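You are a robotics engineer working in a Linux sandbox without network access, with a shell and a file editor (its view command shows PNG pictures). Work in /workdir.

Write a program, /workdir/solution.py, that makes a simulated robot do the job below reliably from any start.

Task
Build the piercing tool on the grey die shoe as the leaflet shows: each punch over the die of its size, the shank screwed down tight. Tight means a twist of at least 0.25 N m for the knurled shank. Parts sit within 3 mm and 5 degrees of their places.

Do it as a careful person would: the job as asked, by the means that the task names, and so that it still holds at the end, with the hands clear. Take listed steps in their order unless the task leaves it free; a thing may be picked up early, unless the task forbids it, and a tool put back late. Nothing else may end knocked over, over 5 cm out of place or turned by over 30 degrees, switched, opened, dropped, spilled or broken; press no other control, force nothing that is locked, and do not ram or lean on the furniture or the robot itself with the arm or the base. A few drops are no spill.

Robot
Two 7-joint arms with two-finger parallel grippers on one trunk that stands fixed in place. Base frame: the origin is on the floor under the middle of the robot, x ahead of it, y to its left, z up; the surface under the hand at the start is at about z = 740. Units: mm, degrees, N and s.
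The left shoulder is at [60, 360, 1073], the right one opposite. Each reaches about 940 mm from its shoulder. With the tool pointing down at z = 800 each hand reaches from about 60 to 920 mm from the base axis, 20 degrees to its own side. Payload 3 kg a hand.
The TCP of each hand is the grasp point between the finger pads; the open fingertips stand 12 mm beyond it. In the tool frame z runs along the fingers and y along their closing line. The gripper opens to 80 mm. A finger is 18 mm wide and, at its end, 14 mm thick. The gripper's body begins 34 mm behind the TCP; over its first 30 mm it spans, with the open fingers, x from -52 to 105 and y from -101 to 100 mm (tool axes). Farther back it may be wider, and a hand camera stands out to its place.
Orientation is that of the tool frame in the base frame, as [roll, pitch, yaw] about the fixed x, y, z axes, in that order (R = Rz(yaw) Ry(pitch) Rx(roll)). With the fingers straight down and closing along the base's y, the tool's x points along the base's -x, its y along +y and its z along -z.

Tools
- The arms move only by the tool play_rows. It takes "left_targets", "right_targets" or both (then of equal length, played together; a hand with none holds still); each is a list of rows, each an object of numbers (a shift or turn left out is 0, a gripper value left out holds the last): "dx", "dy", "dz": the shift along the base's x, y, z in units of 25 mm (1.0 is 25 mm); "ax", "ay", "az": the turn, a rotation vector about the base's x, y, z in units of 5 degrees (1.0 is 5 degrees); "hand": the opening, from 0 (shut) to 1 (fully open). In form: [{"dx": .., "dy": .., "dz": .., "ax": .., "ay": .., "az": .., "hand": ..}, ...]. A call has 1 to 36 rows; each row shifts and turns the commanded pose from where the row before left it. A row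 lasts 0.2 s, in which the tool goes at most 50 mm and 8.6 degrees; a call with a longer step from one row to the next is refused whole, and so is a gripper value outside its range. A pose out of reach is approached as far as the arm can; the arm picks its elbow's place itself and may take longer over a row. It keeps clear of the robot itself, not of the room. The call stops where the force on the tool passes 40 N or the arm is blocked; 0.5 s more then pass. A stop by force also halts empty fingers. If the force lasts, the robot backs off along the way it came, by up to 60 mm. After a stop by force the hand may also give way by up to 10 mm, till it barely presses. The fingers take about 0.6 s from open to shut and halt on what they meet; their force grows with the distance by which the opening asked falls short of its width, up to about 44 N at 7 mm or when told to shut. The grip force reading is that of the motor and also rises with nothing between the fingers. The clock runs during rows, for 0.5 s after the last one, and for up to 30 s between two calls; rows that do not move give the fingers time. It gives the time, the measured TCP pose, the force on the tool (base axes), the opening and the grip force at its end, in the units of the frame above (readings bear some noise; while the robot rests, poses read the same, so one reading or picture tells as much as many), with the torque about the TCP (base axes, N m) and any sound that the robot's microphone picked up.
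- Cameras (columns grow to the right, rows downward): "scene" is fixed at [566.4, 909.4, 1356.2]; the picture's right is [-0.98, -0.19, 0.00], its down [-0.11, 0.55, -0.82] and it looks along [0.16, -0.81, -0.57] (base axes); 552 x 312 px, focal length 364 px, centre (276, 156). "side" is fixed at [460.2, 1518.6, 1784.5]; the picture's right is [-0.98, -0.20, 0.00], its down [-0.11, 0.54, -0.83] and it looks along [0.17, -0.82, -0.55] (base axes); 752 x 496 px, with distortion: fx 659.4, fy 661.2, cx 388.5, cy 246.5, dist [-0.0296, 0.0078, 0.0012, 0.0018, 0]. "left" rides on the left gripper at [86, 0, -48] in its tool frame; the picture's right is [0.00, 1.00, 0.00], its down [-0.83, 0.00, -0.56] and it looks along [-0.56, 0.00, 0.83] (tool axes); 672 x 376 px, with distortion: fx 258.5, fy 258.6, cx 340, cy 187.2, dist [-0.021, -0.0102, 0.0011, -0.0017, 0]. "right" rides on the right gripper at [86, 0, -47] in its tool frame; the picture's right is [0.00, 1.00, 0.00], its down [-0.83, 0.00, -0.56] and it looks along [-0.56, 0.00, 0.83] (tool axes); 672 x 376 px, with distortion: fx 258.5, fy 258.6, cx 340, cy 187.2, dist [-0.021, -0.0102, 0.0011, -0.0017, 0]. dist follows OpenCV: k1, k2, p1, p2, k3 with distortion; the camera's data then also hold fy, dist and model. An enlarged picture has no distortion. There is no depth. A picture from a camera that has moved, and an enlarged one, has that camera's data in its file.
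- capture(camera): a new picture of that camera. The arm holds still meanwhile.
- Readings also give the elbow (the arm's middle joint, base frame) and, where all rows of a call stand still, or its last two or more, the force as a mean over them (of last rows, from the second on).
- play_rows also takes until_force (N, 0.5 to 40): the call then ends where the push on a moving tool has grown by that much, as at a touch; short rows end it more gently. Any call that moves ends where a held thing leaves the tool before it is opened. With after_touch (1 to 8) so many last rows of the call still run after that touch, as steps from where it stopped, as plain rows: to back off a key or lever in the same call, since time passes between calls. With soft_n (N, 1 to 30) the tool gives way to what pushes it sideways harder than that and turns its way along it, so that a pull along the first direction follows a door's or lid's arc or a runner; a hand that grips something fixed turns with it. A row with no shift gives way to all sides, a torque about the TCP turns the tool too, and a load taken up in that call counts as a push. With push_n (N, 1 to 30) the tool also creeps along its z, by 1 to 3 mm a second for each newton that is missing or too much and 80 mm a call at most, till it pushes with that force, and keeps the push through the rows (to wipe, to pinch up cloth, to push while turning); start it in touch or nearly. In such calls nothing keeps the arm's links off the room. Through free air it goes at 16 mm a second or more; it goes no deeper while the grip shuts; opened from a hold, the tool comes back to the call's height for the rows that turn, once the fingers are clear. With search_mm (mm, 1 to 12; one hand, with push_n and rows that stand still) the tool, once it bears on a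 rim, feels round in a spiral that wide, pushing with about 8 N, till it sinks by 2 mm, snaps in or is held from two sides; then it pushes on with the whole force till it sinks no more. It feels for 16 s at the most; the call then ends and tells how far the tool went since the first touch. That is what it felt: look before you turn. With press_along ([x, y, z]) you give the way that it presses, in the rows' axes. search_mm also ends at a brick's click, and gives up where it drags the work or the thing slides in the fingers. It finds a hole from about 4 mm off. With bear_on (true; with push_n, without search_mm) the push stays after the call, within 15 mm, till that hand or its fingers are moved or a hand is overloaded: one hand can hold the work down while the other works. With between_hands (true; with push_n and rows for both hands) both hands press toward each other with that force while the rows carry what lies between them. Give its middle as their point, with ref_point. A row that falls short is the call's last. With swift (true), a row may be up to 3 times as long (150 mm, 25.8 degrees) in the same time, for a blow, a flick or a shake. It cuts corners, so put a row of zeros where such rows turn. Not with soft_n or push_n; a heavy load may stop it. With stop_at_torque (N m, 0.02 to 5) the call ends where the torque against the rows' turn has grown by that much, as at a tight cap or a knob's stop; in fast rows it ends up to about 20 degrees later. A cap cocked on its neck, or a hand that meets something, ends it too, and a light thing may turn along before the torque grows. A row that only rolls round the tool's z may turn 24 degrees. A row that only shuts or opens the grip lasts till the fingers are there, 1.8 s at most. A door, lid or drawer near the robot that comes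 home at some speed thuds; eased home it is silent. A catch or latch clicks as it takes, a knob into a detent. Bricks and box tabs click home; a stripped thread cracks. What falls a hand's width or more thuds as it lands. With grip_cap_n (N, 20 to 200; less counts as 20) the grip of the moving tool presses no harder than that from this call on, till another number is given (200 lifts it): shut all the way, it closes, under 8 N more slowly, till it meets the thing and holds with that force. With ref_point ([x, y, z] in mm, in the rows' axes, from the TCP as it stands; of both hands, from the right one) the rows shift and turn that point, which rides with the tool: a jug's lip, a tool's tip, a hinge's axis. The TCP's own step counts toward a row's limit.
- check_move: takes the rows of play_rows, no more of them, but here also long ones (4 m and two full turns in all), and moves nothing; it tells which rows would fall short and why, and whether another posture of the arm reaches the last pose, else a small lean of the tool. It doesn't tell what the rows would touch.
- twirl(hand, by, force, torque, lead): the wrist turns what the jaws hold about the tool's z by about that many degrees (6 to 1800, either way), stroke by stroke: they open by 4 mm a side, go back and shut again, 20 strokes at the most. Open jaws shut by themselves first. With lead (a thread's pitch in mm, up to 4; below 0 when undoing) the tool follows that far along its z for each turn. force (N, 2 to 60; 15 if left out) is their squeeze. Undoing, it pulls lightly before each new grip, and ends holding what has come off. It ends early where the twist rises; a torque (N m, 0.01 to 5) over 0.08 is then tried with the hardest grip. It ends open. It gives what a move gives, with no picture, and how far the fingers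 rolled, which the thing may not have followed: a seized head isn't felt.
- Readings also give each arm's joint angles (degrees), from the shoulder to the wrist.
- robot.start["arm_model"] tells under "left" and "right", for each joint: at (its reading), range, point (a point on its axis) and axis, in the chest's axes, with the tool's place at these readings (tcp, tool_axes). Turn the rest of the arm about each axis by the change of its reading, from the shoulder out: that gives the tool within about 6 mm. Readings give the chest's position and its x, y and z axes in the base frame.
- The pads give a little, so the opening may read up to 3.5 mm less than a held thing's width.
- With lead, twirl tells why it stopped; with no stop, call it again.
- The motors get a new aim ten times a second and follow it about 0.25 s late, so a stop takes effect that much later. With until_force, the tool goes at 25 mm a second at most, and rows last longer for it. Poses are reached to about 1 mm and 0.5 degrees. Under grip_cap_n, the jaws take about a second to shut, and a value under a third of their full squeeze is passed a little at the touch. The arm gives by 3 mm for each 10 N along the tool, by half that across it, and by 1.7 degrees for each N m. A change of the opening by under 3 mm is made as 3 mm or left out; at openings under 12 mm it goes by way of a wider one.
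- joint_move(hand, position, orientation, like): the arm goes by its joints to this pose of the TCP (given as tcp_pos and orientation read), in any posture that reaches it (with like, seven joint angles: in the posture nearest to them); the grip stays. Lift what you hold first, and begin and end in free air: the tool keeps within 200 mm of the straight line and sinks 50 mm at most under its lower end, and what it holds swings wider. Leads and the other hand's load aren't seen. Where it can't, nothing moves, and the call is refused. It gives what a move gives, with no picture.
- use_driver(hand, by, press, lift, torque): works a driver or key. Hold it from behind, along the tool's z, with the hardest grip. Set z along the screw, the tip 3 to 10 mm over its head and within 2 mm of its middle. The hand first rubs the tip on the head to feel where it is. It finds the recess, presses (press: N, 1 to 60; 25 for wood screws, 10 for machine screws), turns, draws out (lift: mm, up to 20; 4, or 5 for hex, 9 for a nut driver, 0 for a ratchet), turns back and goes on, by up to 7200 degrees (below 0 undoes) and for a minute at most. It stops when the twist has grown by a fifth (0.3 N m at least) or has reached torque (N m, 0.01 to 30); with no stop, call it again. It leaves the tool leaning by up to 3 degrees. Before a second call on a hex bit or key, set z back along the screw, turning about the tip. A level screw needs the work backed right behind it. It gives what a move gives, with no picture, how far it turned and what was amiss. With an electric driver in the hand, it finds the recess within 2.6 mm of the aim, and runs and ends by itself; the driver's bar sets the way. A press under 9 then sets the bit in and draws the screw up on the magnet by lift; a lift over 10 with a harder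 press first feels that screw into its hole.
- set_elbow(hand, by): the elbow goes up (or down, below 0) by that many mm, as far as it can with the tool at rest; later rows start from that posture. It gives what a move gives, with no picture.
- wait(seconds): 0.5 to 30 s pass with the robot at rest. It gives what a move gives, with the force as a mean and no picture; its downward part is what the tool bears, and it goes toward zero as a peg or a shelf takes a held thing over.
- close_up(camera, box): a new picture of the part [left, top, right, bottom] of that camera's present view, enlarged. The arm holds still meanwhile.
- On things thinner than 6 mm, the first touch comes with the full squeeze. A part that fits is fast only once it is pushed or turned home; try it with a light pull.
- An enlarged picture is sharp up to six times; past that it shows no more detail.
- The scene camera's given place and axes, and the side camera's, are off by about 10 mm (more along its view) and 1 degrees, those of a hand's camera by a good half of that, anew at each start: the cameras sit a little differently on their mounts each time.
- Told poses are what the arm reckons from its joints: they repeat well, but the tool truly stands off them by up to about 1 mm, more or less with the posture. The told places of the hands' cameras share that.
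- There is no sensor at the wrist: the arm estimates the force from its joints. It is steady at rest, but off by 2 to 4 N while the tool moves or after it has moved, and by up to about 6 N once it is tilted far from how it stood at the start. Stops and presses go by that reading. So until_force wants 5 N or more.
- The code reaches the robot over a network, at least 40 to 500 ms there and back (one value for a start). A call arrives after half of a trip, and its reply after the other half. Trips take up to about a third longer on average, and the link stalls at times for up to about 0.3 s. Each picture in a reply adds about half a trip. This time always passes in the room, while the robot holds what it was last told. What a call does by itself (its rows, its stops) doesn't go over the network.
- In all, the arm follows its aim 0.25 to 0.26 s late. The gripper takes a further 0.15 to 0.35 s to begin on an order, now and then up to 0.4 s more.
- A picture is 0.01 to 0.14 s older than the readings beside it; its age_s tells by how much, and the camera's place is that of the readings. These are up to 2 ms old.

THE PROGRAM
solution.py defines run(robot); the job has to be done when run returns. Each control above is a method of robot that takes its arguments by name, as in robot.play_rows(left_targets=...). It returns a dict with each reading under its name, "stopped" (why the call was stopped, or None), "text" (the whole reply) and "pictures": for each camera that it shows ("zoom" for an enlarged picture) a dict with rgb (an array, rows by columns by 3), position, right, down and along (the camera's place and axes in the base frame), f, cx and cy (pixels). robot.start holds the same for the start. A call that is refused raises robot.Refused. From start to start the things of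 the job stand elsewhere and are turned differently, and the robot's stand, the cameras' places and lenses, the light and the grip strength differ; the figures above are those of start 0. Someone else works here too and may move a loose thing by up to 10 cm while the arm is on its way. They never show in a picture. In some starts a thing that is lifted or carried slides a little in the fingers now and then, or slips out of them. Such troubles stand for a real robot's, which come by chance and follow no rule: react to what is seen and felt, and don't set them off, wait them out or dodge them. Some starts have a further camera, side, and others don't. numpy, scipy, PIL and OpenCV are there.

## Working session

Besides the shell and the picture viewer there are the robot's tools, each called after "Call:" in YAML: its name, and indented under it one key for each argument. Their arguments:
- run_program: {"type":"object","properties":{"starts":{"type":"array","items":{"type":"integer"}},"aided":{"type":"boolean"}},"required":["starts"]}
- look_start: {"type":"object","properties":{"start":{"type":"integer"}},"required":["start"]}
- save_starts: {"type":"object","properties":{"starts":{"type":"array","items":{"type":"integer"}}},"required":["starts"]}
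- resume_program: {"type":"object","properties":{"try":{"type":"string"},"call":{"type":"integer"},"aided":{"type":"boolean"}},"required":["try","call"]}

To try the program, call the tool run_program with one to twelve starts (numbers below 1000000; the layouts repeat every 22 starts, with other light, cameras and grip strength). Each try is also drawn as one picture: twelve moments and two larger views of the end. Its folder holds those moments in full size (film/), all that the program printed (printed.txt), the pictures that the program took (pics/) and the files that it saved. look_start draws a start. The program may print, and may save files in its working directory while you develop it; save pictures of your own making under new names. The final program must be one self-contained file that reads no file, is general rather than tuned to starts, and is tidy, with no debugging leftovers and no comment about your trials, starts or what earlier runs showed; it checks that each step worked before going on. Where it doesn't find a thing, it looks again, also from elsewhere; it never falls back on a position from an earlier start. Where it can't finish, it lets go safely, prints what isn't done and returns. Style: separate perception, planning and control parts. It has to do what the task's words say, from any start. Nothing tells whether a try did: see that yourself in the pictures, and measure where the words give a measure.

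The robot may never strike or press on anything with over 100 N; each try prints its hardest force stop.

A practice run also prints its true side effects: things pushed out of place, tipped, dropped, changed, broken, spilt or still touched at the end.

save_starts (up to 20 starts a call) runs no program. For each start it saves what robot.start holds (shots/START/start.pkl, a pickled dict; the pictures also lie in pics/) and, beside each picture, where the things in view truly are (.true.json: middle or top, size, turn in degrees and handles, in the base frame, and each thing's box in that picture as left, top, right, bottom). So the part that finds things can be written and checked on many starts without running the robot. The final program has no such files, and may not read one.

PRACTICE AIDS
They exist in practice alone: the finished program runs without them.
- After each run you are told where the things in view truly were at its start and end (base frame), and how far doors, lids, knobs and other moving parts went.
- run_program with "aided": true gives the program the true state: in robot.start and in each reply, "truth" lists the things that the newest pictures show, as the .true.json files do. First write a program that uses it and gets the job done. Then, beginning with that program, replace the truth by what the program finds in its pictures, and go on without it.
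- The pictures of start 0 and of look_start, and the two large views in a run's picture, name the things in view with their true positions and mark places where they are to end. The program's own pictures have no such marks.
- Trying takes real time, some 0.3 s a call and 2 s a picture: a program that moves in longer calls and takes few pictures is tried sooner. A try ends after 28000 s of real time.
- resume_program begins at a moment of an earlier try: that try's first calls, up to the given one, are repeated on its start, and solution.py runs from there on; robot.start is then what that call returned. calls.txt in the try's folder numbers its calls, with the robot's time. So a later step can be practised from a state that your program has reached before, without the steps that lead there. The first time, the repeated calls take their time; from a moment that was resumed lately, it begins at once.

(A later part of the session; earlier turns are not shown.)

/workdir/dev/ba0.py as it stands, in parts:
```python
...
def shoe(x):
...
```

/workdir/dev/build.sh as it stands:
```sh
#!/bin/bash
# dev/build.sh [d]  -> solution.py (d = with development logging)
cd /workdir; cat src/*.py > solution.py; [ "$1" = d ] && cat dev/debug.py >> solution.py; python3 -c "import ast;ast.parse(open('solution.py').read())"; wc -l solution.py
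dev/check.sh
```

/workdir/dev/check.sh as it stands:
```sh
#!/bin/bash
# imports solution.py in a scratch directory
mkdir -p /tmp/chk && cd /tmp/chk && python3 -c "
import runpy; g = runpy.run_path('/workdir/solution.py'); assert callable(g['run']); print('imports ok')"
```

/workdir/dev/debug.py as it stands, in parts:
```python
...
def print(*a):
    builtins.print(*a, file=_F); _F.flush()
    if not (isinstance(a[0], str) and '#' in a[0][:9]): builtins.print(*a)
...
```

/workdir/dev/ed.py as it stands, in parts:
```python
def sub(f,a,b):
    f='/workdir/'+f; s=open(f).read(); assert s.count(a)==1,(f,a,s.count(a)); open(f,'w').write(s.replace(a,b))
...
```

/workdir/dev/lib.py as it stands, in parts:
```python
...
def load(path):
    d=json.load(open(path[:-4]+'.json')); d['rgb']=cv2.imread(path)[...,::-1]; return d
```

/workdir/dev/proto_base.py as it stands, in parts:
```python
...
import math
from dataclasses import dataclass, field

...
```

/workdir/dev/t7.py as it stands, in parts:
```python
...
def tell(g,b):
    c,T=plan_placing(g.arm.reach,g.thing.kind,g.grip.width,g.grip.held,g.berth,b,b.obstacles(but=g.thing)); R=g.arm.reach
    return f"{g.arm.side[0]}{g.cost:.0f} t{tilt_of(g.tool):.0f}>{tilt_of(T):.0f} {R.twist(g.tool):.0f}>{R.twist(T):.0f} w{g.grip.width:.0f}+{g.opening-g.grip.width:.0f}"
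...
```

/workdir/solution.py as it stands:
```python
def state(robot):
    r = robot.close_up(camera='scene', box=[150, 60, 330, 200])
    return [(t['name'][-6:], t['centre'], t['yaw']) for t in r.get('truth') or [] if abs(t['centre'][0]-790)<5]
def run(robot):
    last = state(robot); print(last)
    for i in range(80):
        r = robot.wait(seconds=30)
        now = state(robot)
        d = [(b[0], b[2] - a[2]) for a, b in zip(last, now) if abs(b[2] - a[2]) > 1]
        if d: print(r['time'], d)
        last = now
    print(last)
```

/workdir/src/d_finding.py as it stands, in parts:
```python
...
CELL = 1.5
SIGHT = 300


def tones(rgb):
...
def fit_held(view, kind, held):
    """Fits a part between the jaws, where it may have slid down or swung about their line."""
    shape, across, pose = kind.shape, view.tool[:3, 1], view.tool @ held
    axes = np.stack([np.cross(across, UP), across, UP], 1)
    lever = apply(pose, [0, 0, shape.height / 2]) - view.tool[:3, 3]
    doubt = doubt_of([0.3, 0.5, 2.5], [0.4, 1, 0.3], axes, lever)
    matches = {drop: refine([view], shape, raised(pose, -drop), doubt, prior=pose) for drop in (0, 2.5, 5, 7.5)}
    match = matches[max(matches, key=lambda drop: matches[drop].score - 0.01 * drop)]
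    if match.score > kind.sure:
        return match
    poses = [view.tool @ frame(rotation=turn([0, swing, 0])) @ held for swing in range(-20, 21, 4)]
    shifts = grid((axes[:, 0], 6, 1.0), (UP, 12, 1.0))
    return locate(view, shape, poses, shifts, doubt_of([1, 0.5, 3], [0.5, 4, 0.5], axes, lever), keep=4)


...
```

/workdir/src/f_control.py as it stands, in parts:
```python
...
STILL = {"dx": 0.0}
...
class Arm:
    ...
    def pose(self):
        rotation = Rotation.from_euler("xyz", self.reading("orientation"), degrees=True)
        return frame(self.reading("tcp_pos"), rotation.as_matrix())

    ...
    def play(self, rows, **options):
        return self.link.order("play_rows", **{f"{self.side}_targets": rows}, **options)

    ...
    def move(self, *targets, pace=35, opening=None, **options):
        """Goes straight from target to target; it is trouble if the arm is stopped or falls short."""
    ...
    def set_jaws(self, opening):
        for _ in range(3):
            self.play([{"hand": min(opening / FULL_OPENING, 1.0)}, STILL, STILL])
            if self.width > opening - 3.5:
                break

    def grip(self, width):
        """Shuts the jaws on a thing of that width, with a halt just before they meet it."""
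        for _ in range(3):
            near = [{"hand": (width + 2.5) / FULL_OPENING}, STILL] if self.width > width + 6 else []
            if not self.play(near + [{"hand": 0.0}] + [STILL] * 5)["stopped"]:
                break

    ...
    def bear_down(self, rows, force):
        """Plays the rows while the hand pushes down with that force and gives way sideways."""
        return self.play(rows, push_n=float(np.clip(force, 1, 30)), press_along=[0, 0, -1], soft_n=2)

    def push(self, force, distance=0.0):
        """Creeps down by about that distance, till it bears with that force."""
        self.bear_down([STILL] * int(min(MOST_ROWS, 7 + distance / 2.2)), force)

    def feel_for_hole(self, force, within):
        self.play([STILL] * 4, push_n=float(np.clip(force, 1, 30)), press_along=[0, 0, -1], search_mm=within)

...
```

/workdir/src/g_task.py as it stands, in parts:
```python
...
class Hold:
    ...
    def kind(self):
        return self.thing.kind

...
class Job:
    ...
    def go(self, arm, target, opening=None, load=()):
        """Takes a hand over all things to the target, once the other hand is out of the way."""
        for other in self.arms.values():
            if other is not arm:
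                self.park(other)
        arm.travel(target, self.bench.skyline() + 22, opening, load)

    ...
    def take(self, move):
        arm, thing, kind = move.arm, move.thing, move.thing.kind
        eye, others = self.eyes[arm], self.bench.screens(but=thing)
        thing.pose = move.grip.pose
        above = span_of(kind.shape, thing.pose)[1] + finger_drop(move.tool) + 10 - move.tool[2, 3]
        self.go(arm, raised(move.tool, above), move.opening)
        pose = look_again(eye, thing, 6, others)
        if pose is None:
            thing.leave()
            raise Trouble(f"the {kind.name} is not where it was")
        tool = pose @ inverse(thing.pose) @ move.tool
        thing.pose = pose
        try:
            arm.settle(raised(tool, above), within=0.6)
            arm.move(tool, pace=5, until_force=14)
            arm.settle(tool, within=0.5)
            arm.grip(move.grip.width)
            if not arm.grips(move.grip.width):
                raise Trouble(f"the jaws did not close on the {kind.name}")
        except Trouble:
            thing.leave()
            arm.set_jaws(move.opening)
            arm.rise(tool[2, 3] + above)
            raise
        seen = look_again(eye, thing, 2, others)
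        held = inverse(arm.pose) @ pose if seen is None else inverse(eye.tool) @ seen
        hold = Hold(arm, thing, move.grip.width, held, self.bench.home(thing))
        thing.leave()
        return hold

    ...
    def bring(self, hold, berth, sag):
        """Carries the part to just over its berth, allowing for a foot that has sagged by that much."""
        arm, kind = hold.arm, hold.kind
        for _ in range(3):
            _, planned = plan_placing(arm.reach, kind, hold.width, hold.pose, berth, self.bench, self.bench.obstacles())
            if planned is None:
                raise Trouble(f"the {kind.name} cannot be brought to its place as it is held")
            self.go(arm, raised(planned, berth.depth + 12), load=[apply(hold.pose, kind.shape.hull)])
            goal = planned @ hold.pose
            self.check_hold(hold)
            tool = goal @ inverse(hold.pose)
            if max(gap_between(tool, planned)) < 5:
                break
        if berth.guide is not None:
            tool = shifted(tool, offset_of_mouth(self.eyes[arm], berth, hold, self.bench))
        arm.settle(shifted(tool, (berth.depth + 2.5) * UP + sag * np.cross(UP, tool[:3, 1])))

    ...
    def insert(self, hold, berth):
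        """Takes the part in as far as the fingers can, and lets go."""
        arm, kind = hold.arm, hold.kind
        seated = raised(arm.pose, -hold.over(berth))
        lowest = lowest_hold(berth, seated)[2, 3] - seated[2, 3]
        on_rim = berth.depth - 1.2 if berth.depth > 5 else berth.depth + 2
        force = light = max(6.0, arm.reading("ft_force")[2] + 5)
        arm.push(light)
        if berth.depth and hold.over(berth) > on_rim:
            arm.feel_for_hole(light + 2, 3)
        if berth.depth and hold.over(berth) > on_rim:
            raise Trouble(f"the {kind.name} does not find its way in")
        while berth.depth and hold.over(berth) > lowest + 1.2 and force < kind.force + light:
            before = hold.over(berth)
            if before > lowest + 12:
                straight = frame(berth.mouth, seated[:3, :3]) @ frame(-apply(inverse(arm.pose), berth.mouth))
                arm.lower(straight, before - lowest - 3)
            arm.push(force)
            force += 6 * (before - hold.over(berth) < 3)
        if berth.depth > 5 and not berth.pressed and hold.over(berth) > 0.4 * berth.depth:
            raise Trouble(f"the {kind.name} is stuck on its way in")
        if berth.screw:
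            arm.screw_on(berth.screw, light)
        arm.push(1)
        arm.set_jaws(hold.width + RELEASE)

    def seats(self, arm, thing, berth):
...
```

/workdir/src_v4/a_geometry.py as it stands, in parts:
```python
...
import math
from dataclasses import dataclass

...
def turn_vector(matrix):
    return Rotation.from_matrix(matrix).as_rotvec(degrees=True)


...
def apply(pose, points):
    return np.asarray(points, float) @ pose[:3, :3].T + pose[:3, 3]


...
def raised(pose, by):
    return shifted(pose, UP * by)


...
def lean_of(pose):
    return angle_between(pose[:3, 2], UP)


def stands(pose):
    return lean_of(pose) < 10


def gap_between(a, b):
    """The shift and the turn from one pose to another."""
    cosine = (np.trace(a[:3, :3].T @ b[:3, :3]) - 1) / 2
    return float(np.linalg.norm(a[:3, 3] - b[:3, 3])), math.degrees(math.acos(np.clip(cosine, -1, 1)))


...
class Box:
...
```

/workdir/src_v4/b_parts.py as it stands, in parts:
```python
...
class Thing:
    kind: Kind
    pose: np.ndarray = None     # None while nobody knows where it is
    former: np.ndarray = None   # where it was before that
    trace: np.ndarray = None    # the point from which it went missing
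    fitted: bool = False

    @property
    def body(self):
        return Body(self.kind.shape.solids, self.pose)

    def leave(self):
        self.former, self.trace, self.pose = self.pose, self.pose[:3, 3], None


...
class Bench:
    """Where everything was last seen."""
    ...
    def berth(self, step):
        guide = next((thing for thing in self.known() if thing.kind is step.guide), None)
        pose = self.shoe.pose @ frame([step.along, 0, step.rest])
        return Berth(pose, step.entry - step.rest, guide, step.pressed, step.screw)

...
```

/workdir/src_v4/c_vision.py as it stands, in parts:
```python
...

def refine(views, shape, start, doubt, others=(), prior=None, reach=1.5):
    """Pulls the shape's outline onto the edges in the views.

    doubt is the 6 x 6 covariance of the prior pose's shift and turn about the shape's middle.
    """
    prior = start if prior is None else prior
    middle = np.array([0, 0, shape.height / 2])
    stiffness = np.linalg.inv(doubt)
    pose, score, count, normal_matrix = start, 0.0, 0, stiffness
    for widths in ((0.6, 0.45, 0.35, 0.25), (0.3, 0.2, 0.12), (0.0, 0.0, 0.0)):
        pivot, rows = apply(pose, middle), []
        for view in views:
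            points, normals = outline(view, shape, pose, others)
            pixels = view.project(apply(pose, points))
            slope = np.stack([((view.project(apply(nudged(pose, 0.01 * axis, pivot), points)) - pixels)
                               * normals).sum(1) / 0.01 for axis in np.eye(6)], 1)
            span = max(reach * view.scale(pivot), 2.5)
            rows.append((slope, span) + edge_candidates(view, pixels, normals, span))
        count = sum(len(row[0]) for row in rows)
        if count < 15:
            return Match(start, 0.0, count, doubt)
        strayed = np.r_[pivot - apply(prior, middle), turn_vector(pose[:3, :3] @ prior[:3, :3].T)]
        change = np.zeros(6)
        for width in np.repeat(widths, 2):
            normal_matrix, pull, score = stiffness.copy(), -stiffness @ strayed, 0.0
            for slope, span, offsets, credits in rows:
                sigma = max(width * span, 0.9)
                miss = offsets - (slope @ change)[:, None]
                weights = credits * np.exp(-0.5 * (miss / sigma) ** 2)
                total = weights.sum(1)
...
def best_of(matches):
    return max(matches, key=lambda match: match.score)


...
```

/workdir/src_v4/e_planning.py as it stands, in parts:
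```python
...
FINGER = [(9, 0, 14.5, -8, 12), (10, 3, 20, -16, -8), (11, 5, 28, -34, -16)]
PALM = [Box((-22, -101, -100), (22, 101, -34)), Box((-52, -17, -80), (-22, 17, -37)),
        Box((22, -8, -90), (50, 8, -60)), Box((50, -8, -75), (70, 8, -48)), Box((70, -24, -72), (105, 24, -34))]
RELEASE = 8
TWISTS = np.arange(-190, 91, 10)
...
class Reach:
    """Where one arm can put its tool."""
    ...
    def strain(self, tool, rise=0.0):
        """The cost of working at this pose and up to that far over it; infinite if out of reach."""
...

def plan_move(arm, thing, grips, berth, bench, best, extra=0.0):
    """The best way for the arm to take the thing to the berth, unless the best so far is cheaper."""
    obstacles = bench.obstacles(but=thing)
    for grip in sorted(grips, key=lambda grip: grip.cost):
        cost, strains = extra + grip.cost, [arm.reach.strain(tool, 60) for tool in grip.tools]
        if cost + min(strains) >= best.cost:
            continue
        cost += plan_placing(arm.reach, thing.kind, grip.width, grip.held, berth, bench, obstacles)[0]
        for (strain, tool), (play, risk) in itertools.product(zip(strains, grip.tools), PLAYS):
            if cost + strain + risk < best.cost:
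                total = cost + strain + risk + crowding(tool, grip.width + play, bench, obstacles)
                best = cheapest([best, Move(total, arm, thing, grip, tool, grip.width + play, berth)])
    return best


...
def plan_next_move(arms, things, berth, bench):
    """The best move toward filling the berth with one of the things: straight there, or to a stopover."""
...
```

View /workdir/v/wr.png

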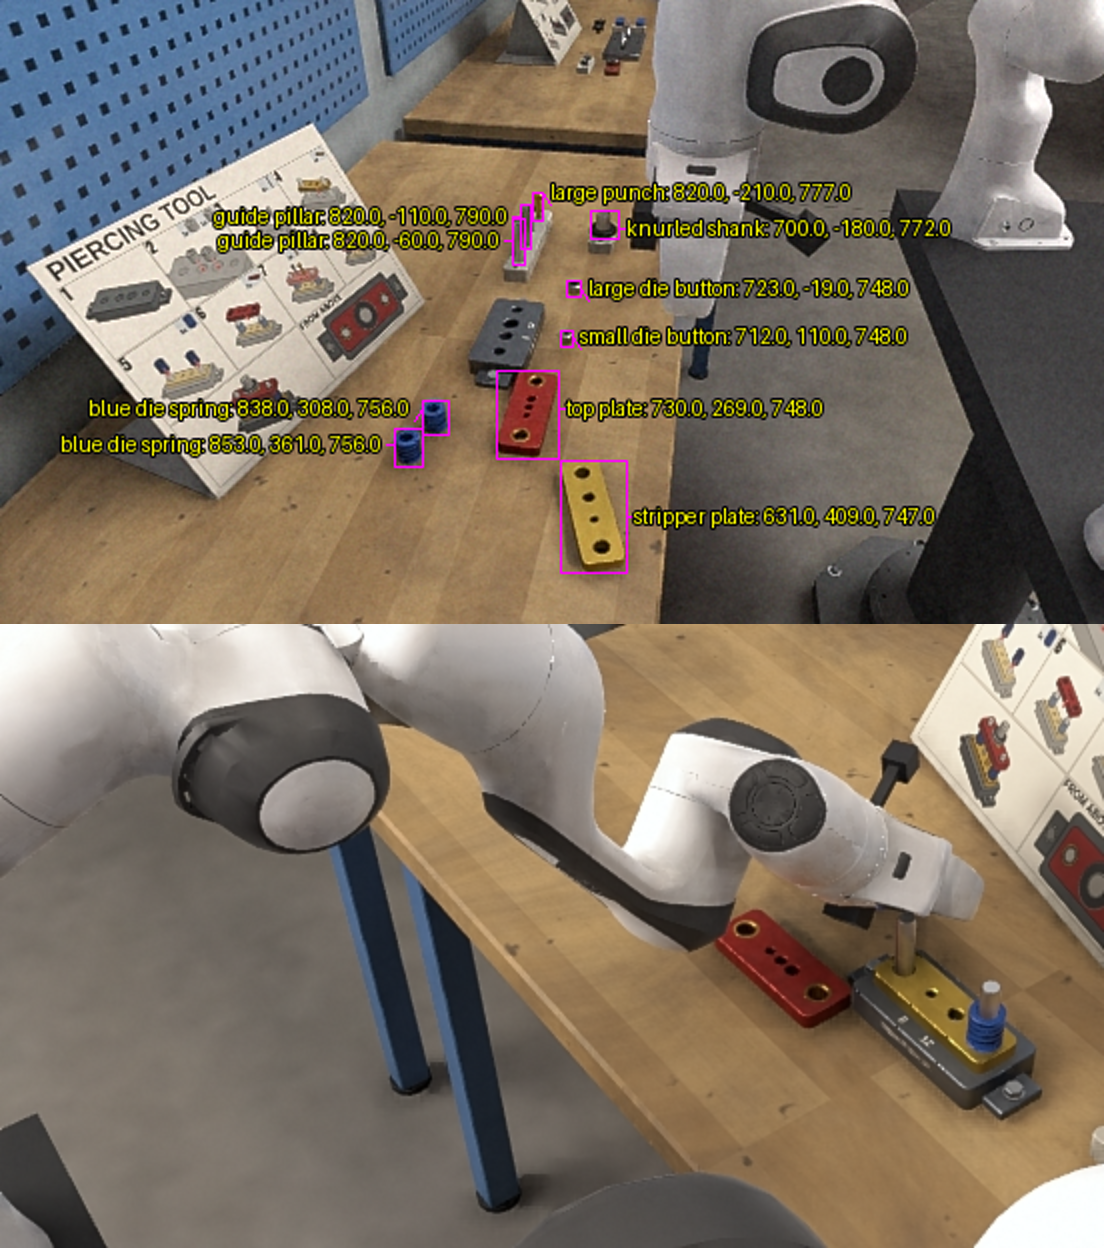

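```bash
cd /workdir && grep -n "prior" src/*.py; cat > /tmp/e2.py <<'EOF'
exec(open('/workdir/dev/ed.py').read())
f='src/d_finding.py'
sub(f,'''    matches = {drop: refine([view], shape, raised(pose, -drop), doubt, prior=pose) for drop in (0, 2.5, 5, 7.5)}
    match = matches[max(matches, key=lambda drop: matches[drop].score - 0.01 * drop)]
''','''    unmoved, *slid = (refine([view], shape, raised(pose, -drop), doubt) for drop in range(0, LONGEST_SLIDE + 1, 2))
    match = best_of(slid) if best_of(slid).score > unmoved.score + 0.03 else unmoved
''')
sub(f,'SIGHT = 300\n','SIGHT = 300\nLONGEST_SLIDE = 20\n')
f='src/c_vision.py'
sub(f,'others=(), prior=None, reach=1.5','others=(), reach=1.5')
sub(f,"covariance of the prior pose's shift","covariance of the start's shift")
sub(f,'    prior = start if prior is None else prior\n','')
sub(f,'apply(prior, middle), turn_vector(pose[:3, :3] @ prior[:3, :3].T)','apply(start, middle), turn_vector(pose[:3, :3] @ start[:3, :3].T)')
f='src/a_geometry.py'
sub(f,'import dataclass','import dataclass, field')
f='src/b_parts.py'
sub(f,'''    fitted: bool = False

    @property
    def body''','''    fitted: bool = False
    balked: list = field(default_factory=list)      # poses of the tool at which it could not be taken

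    @property
    def body''')
f='src/e_planning.py'
sub(f,'''PALM = [Box((-22, -101, -100), (22, 101, -34)), Box((-52, -17, -80), (-22, 17, -37)),
        Box((22, -8, -90), (50, 8, -60)), Box((50, -8, -75), (70, 8, -48)), Box((70, -24, -72), (105, 24, -34))]
''','''PALM = [Box((-22, -101, -100), (22, 101, -34)), Box((-38, -95, -155), (38, 95, -90)),
        Box((-52, -17, -80), (-22, 17, -37)), Box((22, -8, -90), (50, 8, -60)),
        Box((50, -8, -75), (70, 8, -48)), Box((70, -24, -72), (105, 24, -34))]
''')
sub(f,'''def plan_move(arm''','''def bad_luck(thing, tool):
    """The cost of taking the thing much as it could not be taken before."""
    gaps = [gap_between(tool, other) for other in thing.balked]
    return sum(max(0, 45 - spin) for shift, spin in gaps if shift < 25)


def plan_move(arm''')
sub(f,'''        cost, strains = extra + grip.cost, [arm.reach.strain(tool, 60) for tool in grip.tools]
''','''        cost = extra + grip.cost
        strains = [arm.reach.strain(tool, 60) + bad_luck(thing, tool) for tool in grip.tools]
''')
f='src/g_task.py'
sub(f,'''        except Trouble:
            thing.leave()
            arm.set_jaws(move.opening)
''','''        except Trouble:
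            thing.balked.append(tool)
            thing.leave()
            arm.set_jaws(move.opening)
''')
sub(f,'''            self.go(arm, raised(planned, berth.depth + 12), load=[apply(hold.pose, kind.shape.hull)])
''','''            self.go(arm, raised(planned, berth.depth + LONGEST_SLIDE), load=[apply(hold.pose, kind.shape.hull)])
''')
sub(f,'''        arm.push(1)
        arm.set_jaws(hold.width + RELEASE)
''','''        arm.ease_off()
        arm.set_jaws(hold.width + RELEASE)
''')
sub(f,'''        arm.push(1)
        return proud
''','''        arm.back_off()
        return proud
''')
f='src/f_control.py'
sub(f,'''    def feel_for_hole''','''    def ease_off(self):
        self.bear_down([STILL] * 3, 1)

    def back_off(self):
        self.play([{"dz": 0.35}] * 2)

    def feel_for_hole''')
EOF
python3 /tmp/e2.py; cat dev/t7.py; cat dev/t13.py | head -50
```

```text
src/c_vision.py:174:def refine(views, shape, start, doubt, others=(), prior=None, reach=1.5):
src/c_vision.py:177:    doubt is the 6 x 6 covariance of the prior pose's shift and turn about the shape's middle.
src/c_vision.py:179:    prior = start if prior is None else prior
src/c_vision.py:195:        strayed = np.r_[pivot - apply(prior, middle), turn_vector(pose[:3, :3] @ prior[:3, :3].T)]
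src/d_finding.py:98:    matches = {drop: refine([view], shape, raised(pose, -drop), doubt, prior=pose) for drop in (0, 2.5, 5, 7.5)}
exec(open('/workdir/dev/lib.py').read())
import time,types
K={'stripper plate':STRIPPER,'top plate':TOP_PLATE,'small die button':SMALL_BUTTON,'large die button':LARGE_BUTTON,'blue die spring':SPRING,'knurled shank':SHANK,'guide pillar':PILLAR,'small punch':SMALL_PUNCH,'large punch':LARGE_PUNCH}
def bench_of(n):
    T={}
    for f in glob.glob(f'shots/{n}/pics/*.true.json'):
        for t in json.load(open(f))['things']: T[(t['name'],tuple(t['centre']))]=t
    b=Bench(); dy=-100*(n==12); b.shoe.pose=upright([790,130+dy,740],-90); b.rack.pose=upright([820,-135+dy,740],-90); b.holder=np.array([700,-180+dy,740.])
    for t in T.values():
        if t['name'] in K: next(p for p in b.unseen() if p.kind is K[t['name']]).pose=upright([*t['centre'][:2],t['foot_top_z'][0]],t['yaw'])
    return b
def arms_of(n):
    s=pickle.load(open(f'shots/{n}/start.pkl','rb')); return [types.SimpleNamespace(side=k,reach=Reach(s,k)) for k in('left','right')]
def tell(g,b):
    c,T=plan_placing(g.arm.reach,g.thing.kind,g.grip.width,g.grip.held,g.berth,b,b.obstacles(but=g.thing)); R=g.arm.reach
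    return f"{g.arm.side[0]}{g.cost:.0f} t{tilt_of(g.tool):.0f}>{tilt_of(T):.0f} {R.twist(g.tool):.0f}>{R.twist(T):.0f} w{g.grip.width:.0f}+{g.opening-g.grip.width:.0f}"
if __name__=='__main__':
  for n in map(int,sys.argv[1:]):
    b=bench_of(n); arms=arms_of(n); out=[]; t0=time.time()
    for step in LEAFLET:
        berth=b.berth(step)
        g=plan_next_move(arms,[t for t in b.known() if t.kind is step.kind and not t.fitted],berth,b)
        out.append(tell(g,b).split(' w')[0]+' STOP'*(g.berth is not berth)); g.thing.pose=berth.pose; g.thing.fitted=True
    print(n,' | '.join(out),f'{time.time()-t0:.1f}s')
import sys,time; args=sys.argv[1:]; __name__='x'
exec(open('/workdir/dev/t10.py').read())
T=[];F=[];LT=[];LF=[]
for run in args:
    leads=[]
    for e in load_log(run):
        if e['tag'] not in('lead','follow'): continue
        kind=KINDS[e['kind']]; b=bench_at(run,e['n']-1); t=true_of(e,b)
        d=np.linalg.norm(middle_of(kind.shape,e['pose'])-t['centre']) if t else 999
        if e['tag']=='lead':
            leads.append(e)
            if e['score']>.25:
                s=evidence(view_of(e).overlook(b.obstacles()),kind.shape,e['pose'])
                (LT if d<35 else LF).append((round(s,2),round(e['score'],2),kind.name[-6:],run[-1]+':'+str(e['n'])))
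        else:
            l=[x for x in leads if np.allclose(x['pose'],e['rough'])][-1]
            s=[evidence(view_of(x).overlook(b.obstacles()),kind.shape,e['pose']) for x in (l,e)]
            (T if d<35 else F).append((round(np.mean(np.sqrt(s))**2,2),round(e['score'],2),kind.name[-6:],run[-1]+':'+str(e['n'])))
for n,L in (('T',T),('F',F),('LT',LT),('LF',LF)):
    L=sorted(L,reverse=n[-1]=='F'); print(n,len(L),' '.join(f'{a}/{b} {c} {d};' for a,b,c,d in L[:40 if n=='T' else 14]))
```

```bash
cd /workdir && cat > /tmp/e3.py <<'EOF'
exec(open('/workdir/dev/ed.py').read())
sub('src/g_task.py','arm.ease_off()','arm.push(1)')
sub('src/f_control.py','''    def ease_off(self):
        self.bear_down([STILL] * 3, 1)

''','')
EOF
python3 /tmp/e3.py; python3 dev/t7.py 0 1 2 5 12 17; cat > /tmp/p66.py <<'EOF'
__name__='x'
exec(open('/workdir/dev/t7.py').read())
start,S=pickle.load(open('runs/047_start66/states.pkl','rb')); st=S[268]
b=Bench()
for t,(p,f) in zip(b.parts,st['parts']): t.pose,t.fitted=p,f
b.shoe.pose,b.rack.pose,b.holder=st['shoe'],st['rack'],st['holder']
arms=[types.SimpleNamespace(side=k,reach=Reach(start,k)) for k in('left','right')]
th=[t for t in b.parts if t.kind is SPRING and not stands(t.pose)]
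for i in range(4):
    t0=time.time(); g=plan_next_move(arms,th,b.berth(LEAFLET[6]),b)
    if g.arm is None: print('none'); break
    print(tell(g,b), g.tool[:3,3], lean_of(g.berth.pose), time.time()-t0); th[0].balked.append(g.tool)
EOF
python3 /tmp/p66.py; cat dev/t9.py
```

```text
0 l9 t0>0 0>-1 | l9 t0>0 0>-4 | l26 t28>28 -180>-176 | r21 t22>22 -180>-179 | l16 t0>0 -76>-74 | l9 t0>0 40>1 | l22 t0>0 0>4 | l7 t0>0 -81>-73 | r32 t28>28 -180>-177 | r38 t38>38 -180>-185 | l25 t16>16 -180>-113 1.6s
1 l9 t0>0 0>-1 | l9 t0>0 0>-4 | l26 t28>28 -180>-176 | r21 t22>22 -180>-179 | l20 t0>0 -85>-74 | l13 t0>0 -30>1 | l29 t8>8 -130>-176 | l7 t0>0 -85>-73 | r32 t28>28 -180>-177 | r38 t38>38 -180>-185 | l25 t16>16 -180>-113 1.7s
2 l9 t0>0 0>-1 | l9 t0>0 0>-4 | l26 t28>28 -180>-176 | r21 t22>22 -180>-179 | l16 t0>0 -73>-74 | l12 t0>0 -40>1 | l25 t0>0 0>4 | l7 t0>0 -95>-73 | r32 t28>28 -180>-177 | r38 t38>38 -180>-185 | l25 t16>16 -180>-113 1.6s
5 l9 t0>0 0>-1 | l9 t0>0 0>-4 | l26 t28>28 -180>-176 | r21 t22>22 -180>-179 | l16 t0>0 -86>-74 | l9 t0>0 0>1 | l9 t0>0 0>4 | l6 t0>0 -47>-73 | r32 t28>28 -180>-177 | r38 t38>38 -180>-185 | l25 t16>16 -180>-113 1.4s
12 l18 t8>8 -170>-175 | l18 t8>8 -170>-177 | r24 t22>22 -180>-179 | r10 t8>8 -170>-175 | l30 t0>0 -72>-67 | l30 t16>16 -150>-183 | l36 t38>38 -180>-179 | l19 t0>0 -65>-67 | r27 t16>16 -180>-183 | r31 t16>16 -180>-191 | r47 t33>33 -180>-192 1.2s
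17 l12 t0>0 -80>-1 | l9 t0>0 0>-4 | l26 t28>28 -180>-176 | r21 t22>22 -180>-179 | l16 t0>0 -80>-74 | l9 t0>0 0>1 | l9 t0>0 0>4 | l7 t0>0 -85>-73 | r32 t28>28 -180>-177 | r38 t38>38 -180>-185 | l25 t16>16 -180>-113 1.6s
l104 t-12>-12 30>15 w28+14 [860.08 290.47 755.22] 90.0 0.8689756393432617
l114 t28>28 -150>-165 w28+14 [860.08 290.47 756.43] 90.0 0.9769072532653809
l138 t-20>4 -60>-75 w32+14 [863.7  292.15 755.97] 90.0 1.0381710529327393
l149 t-12>-12 30>15 w28+14 [860.08 290.47 755.22] 90.0 1.0188748836517334
import sys; args=sys.argv[1:]; __name__='x'
exec(open('/workdir/dev/t7.py').read())
rng=np.random.default_rng(int(args[0])); N=int(args[1])
for i in map(int,args[2:]):
  fails=0
  for trial in range(N):
    n=int(rng.integers(20)); b=bench_of(n); arms=arms_of(n)
    if any(t.pose is None for t in b.parts): continue
    for t,step in zip(b.parts[:i],LEAFLET): t.pose=b.berth(step).pose; t.fitted=True
    th=b.parts[i]; kind=th.kind; home=th.pose[:3,3].copy(); berth=b.berth(LEAFLET[i])
    while True:
        place=np.r_[home[:2]+rng.normal(0,45,2),740]; pose=laid(kind.shape,place,rng.uniform(0,360),rng.choice(kind.rests))
        if place[0]>560 and place[0]<905 and min(o.distance(apply(pose,np.vstack([kind.shape.hull*[1,1,f] for f in(.25,.5,.75,1)]))).min() for o in b.obstacles(but=th))>0: break
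    th.pose=pose; out=[f'{kind.name} {place[:2].round()} b{bearing_of(pose):.0f} l{lean_of(pose):.0f}:']; t0=time.time()
    for _ in range(6):
        g=plan_next_move(arms,[th],berth,b)
        if g.arm is None: out.append('FAIL'); fails+=1; break
        th.pose=g.grip.pose; out.append(tell(g,b))
        if g.berth is berth: break
        out.append(f'[{g.berth.pose[0,3]:.0f},{g.berth.pose[1,3]:.0f} l{lean_of(g.berth.pose):.0f}]'); th.pose=rocked(kind,g.berth.pose)
    else: out.append('LOOP')
    if trial<4 or out[-1] in('FAIL','LOOP'): print(*out,f'{time.time()-t0:.0f}s')
  print('==',kind.name,fails,'of',N)
```

```bash
cd /workdir && dev/build.sh d && cp -r src src_v5
```

```text
2146 solution.py
imports ok
```

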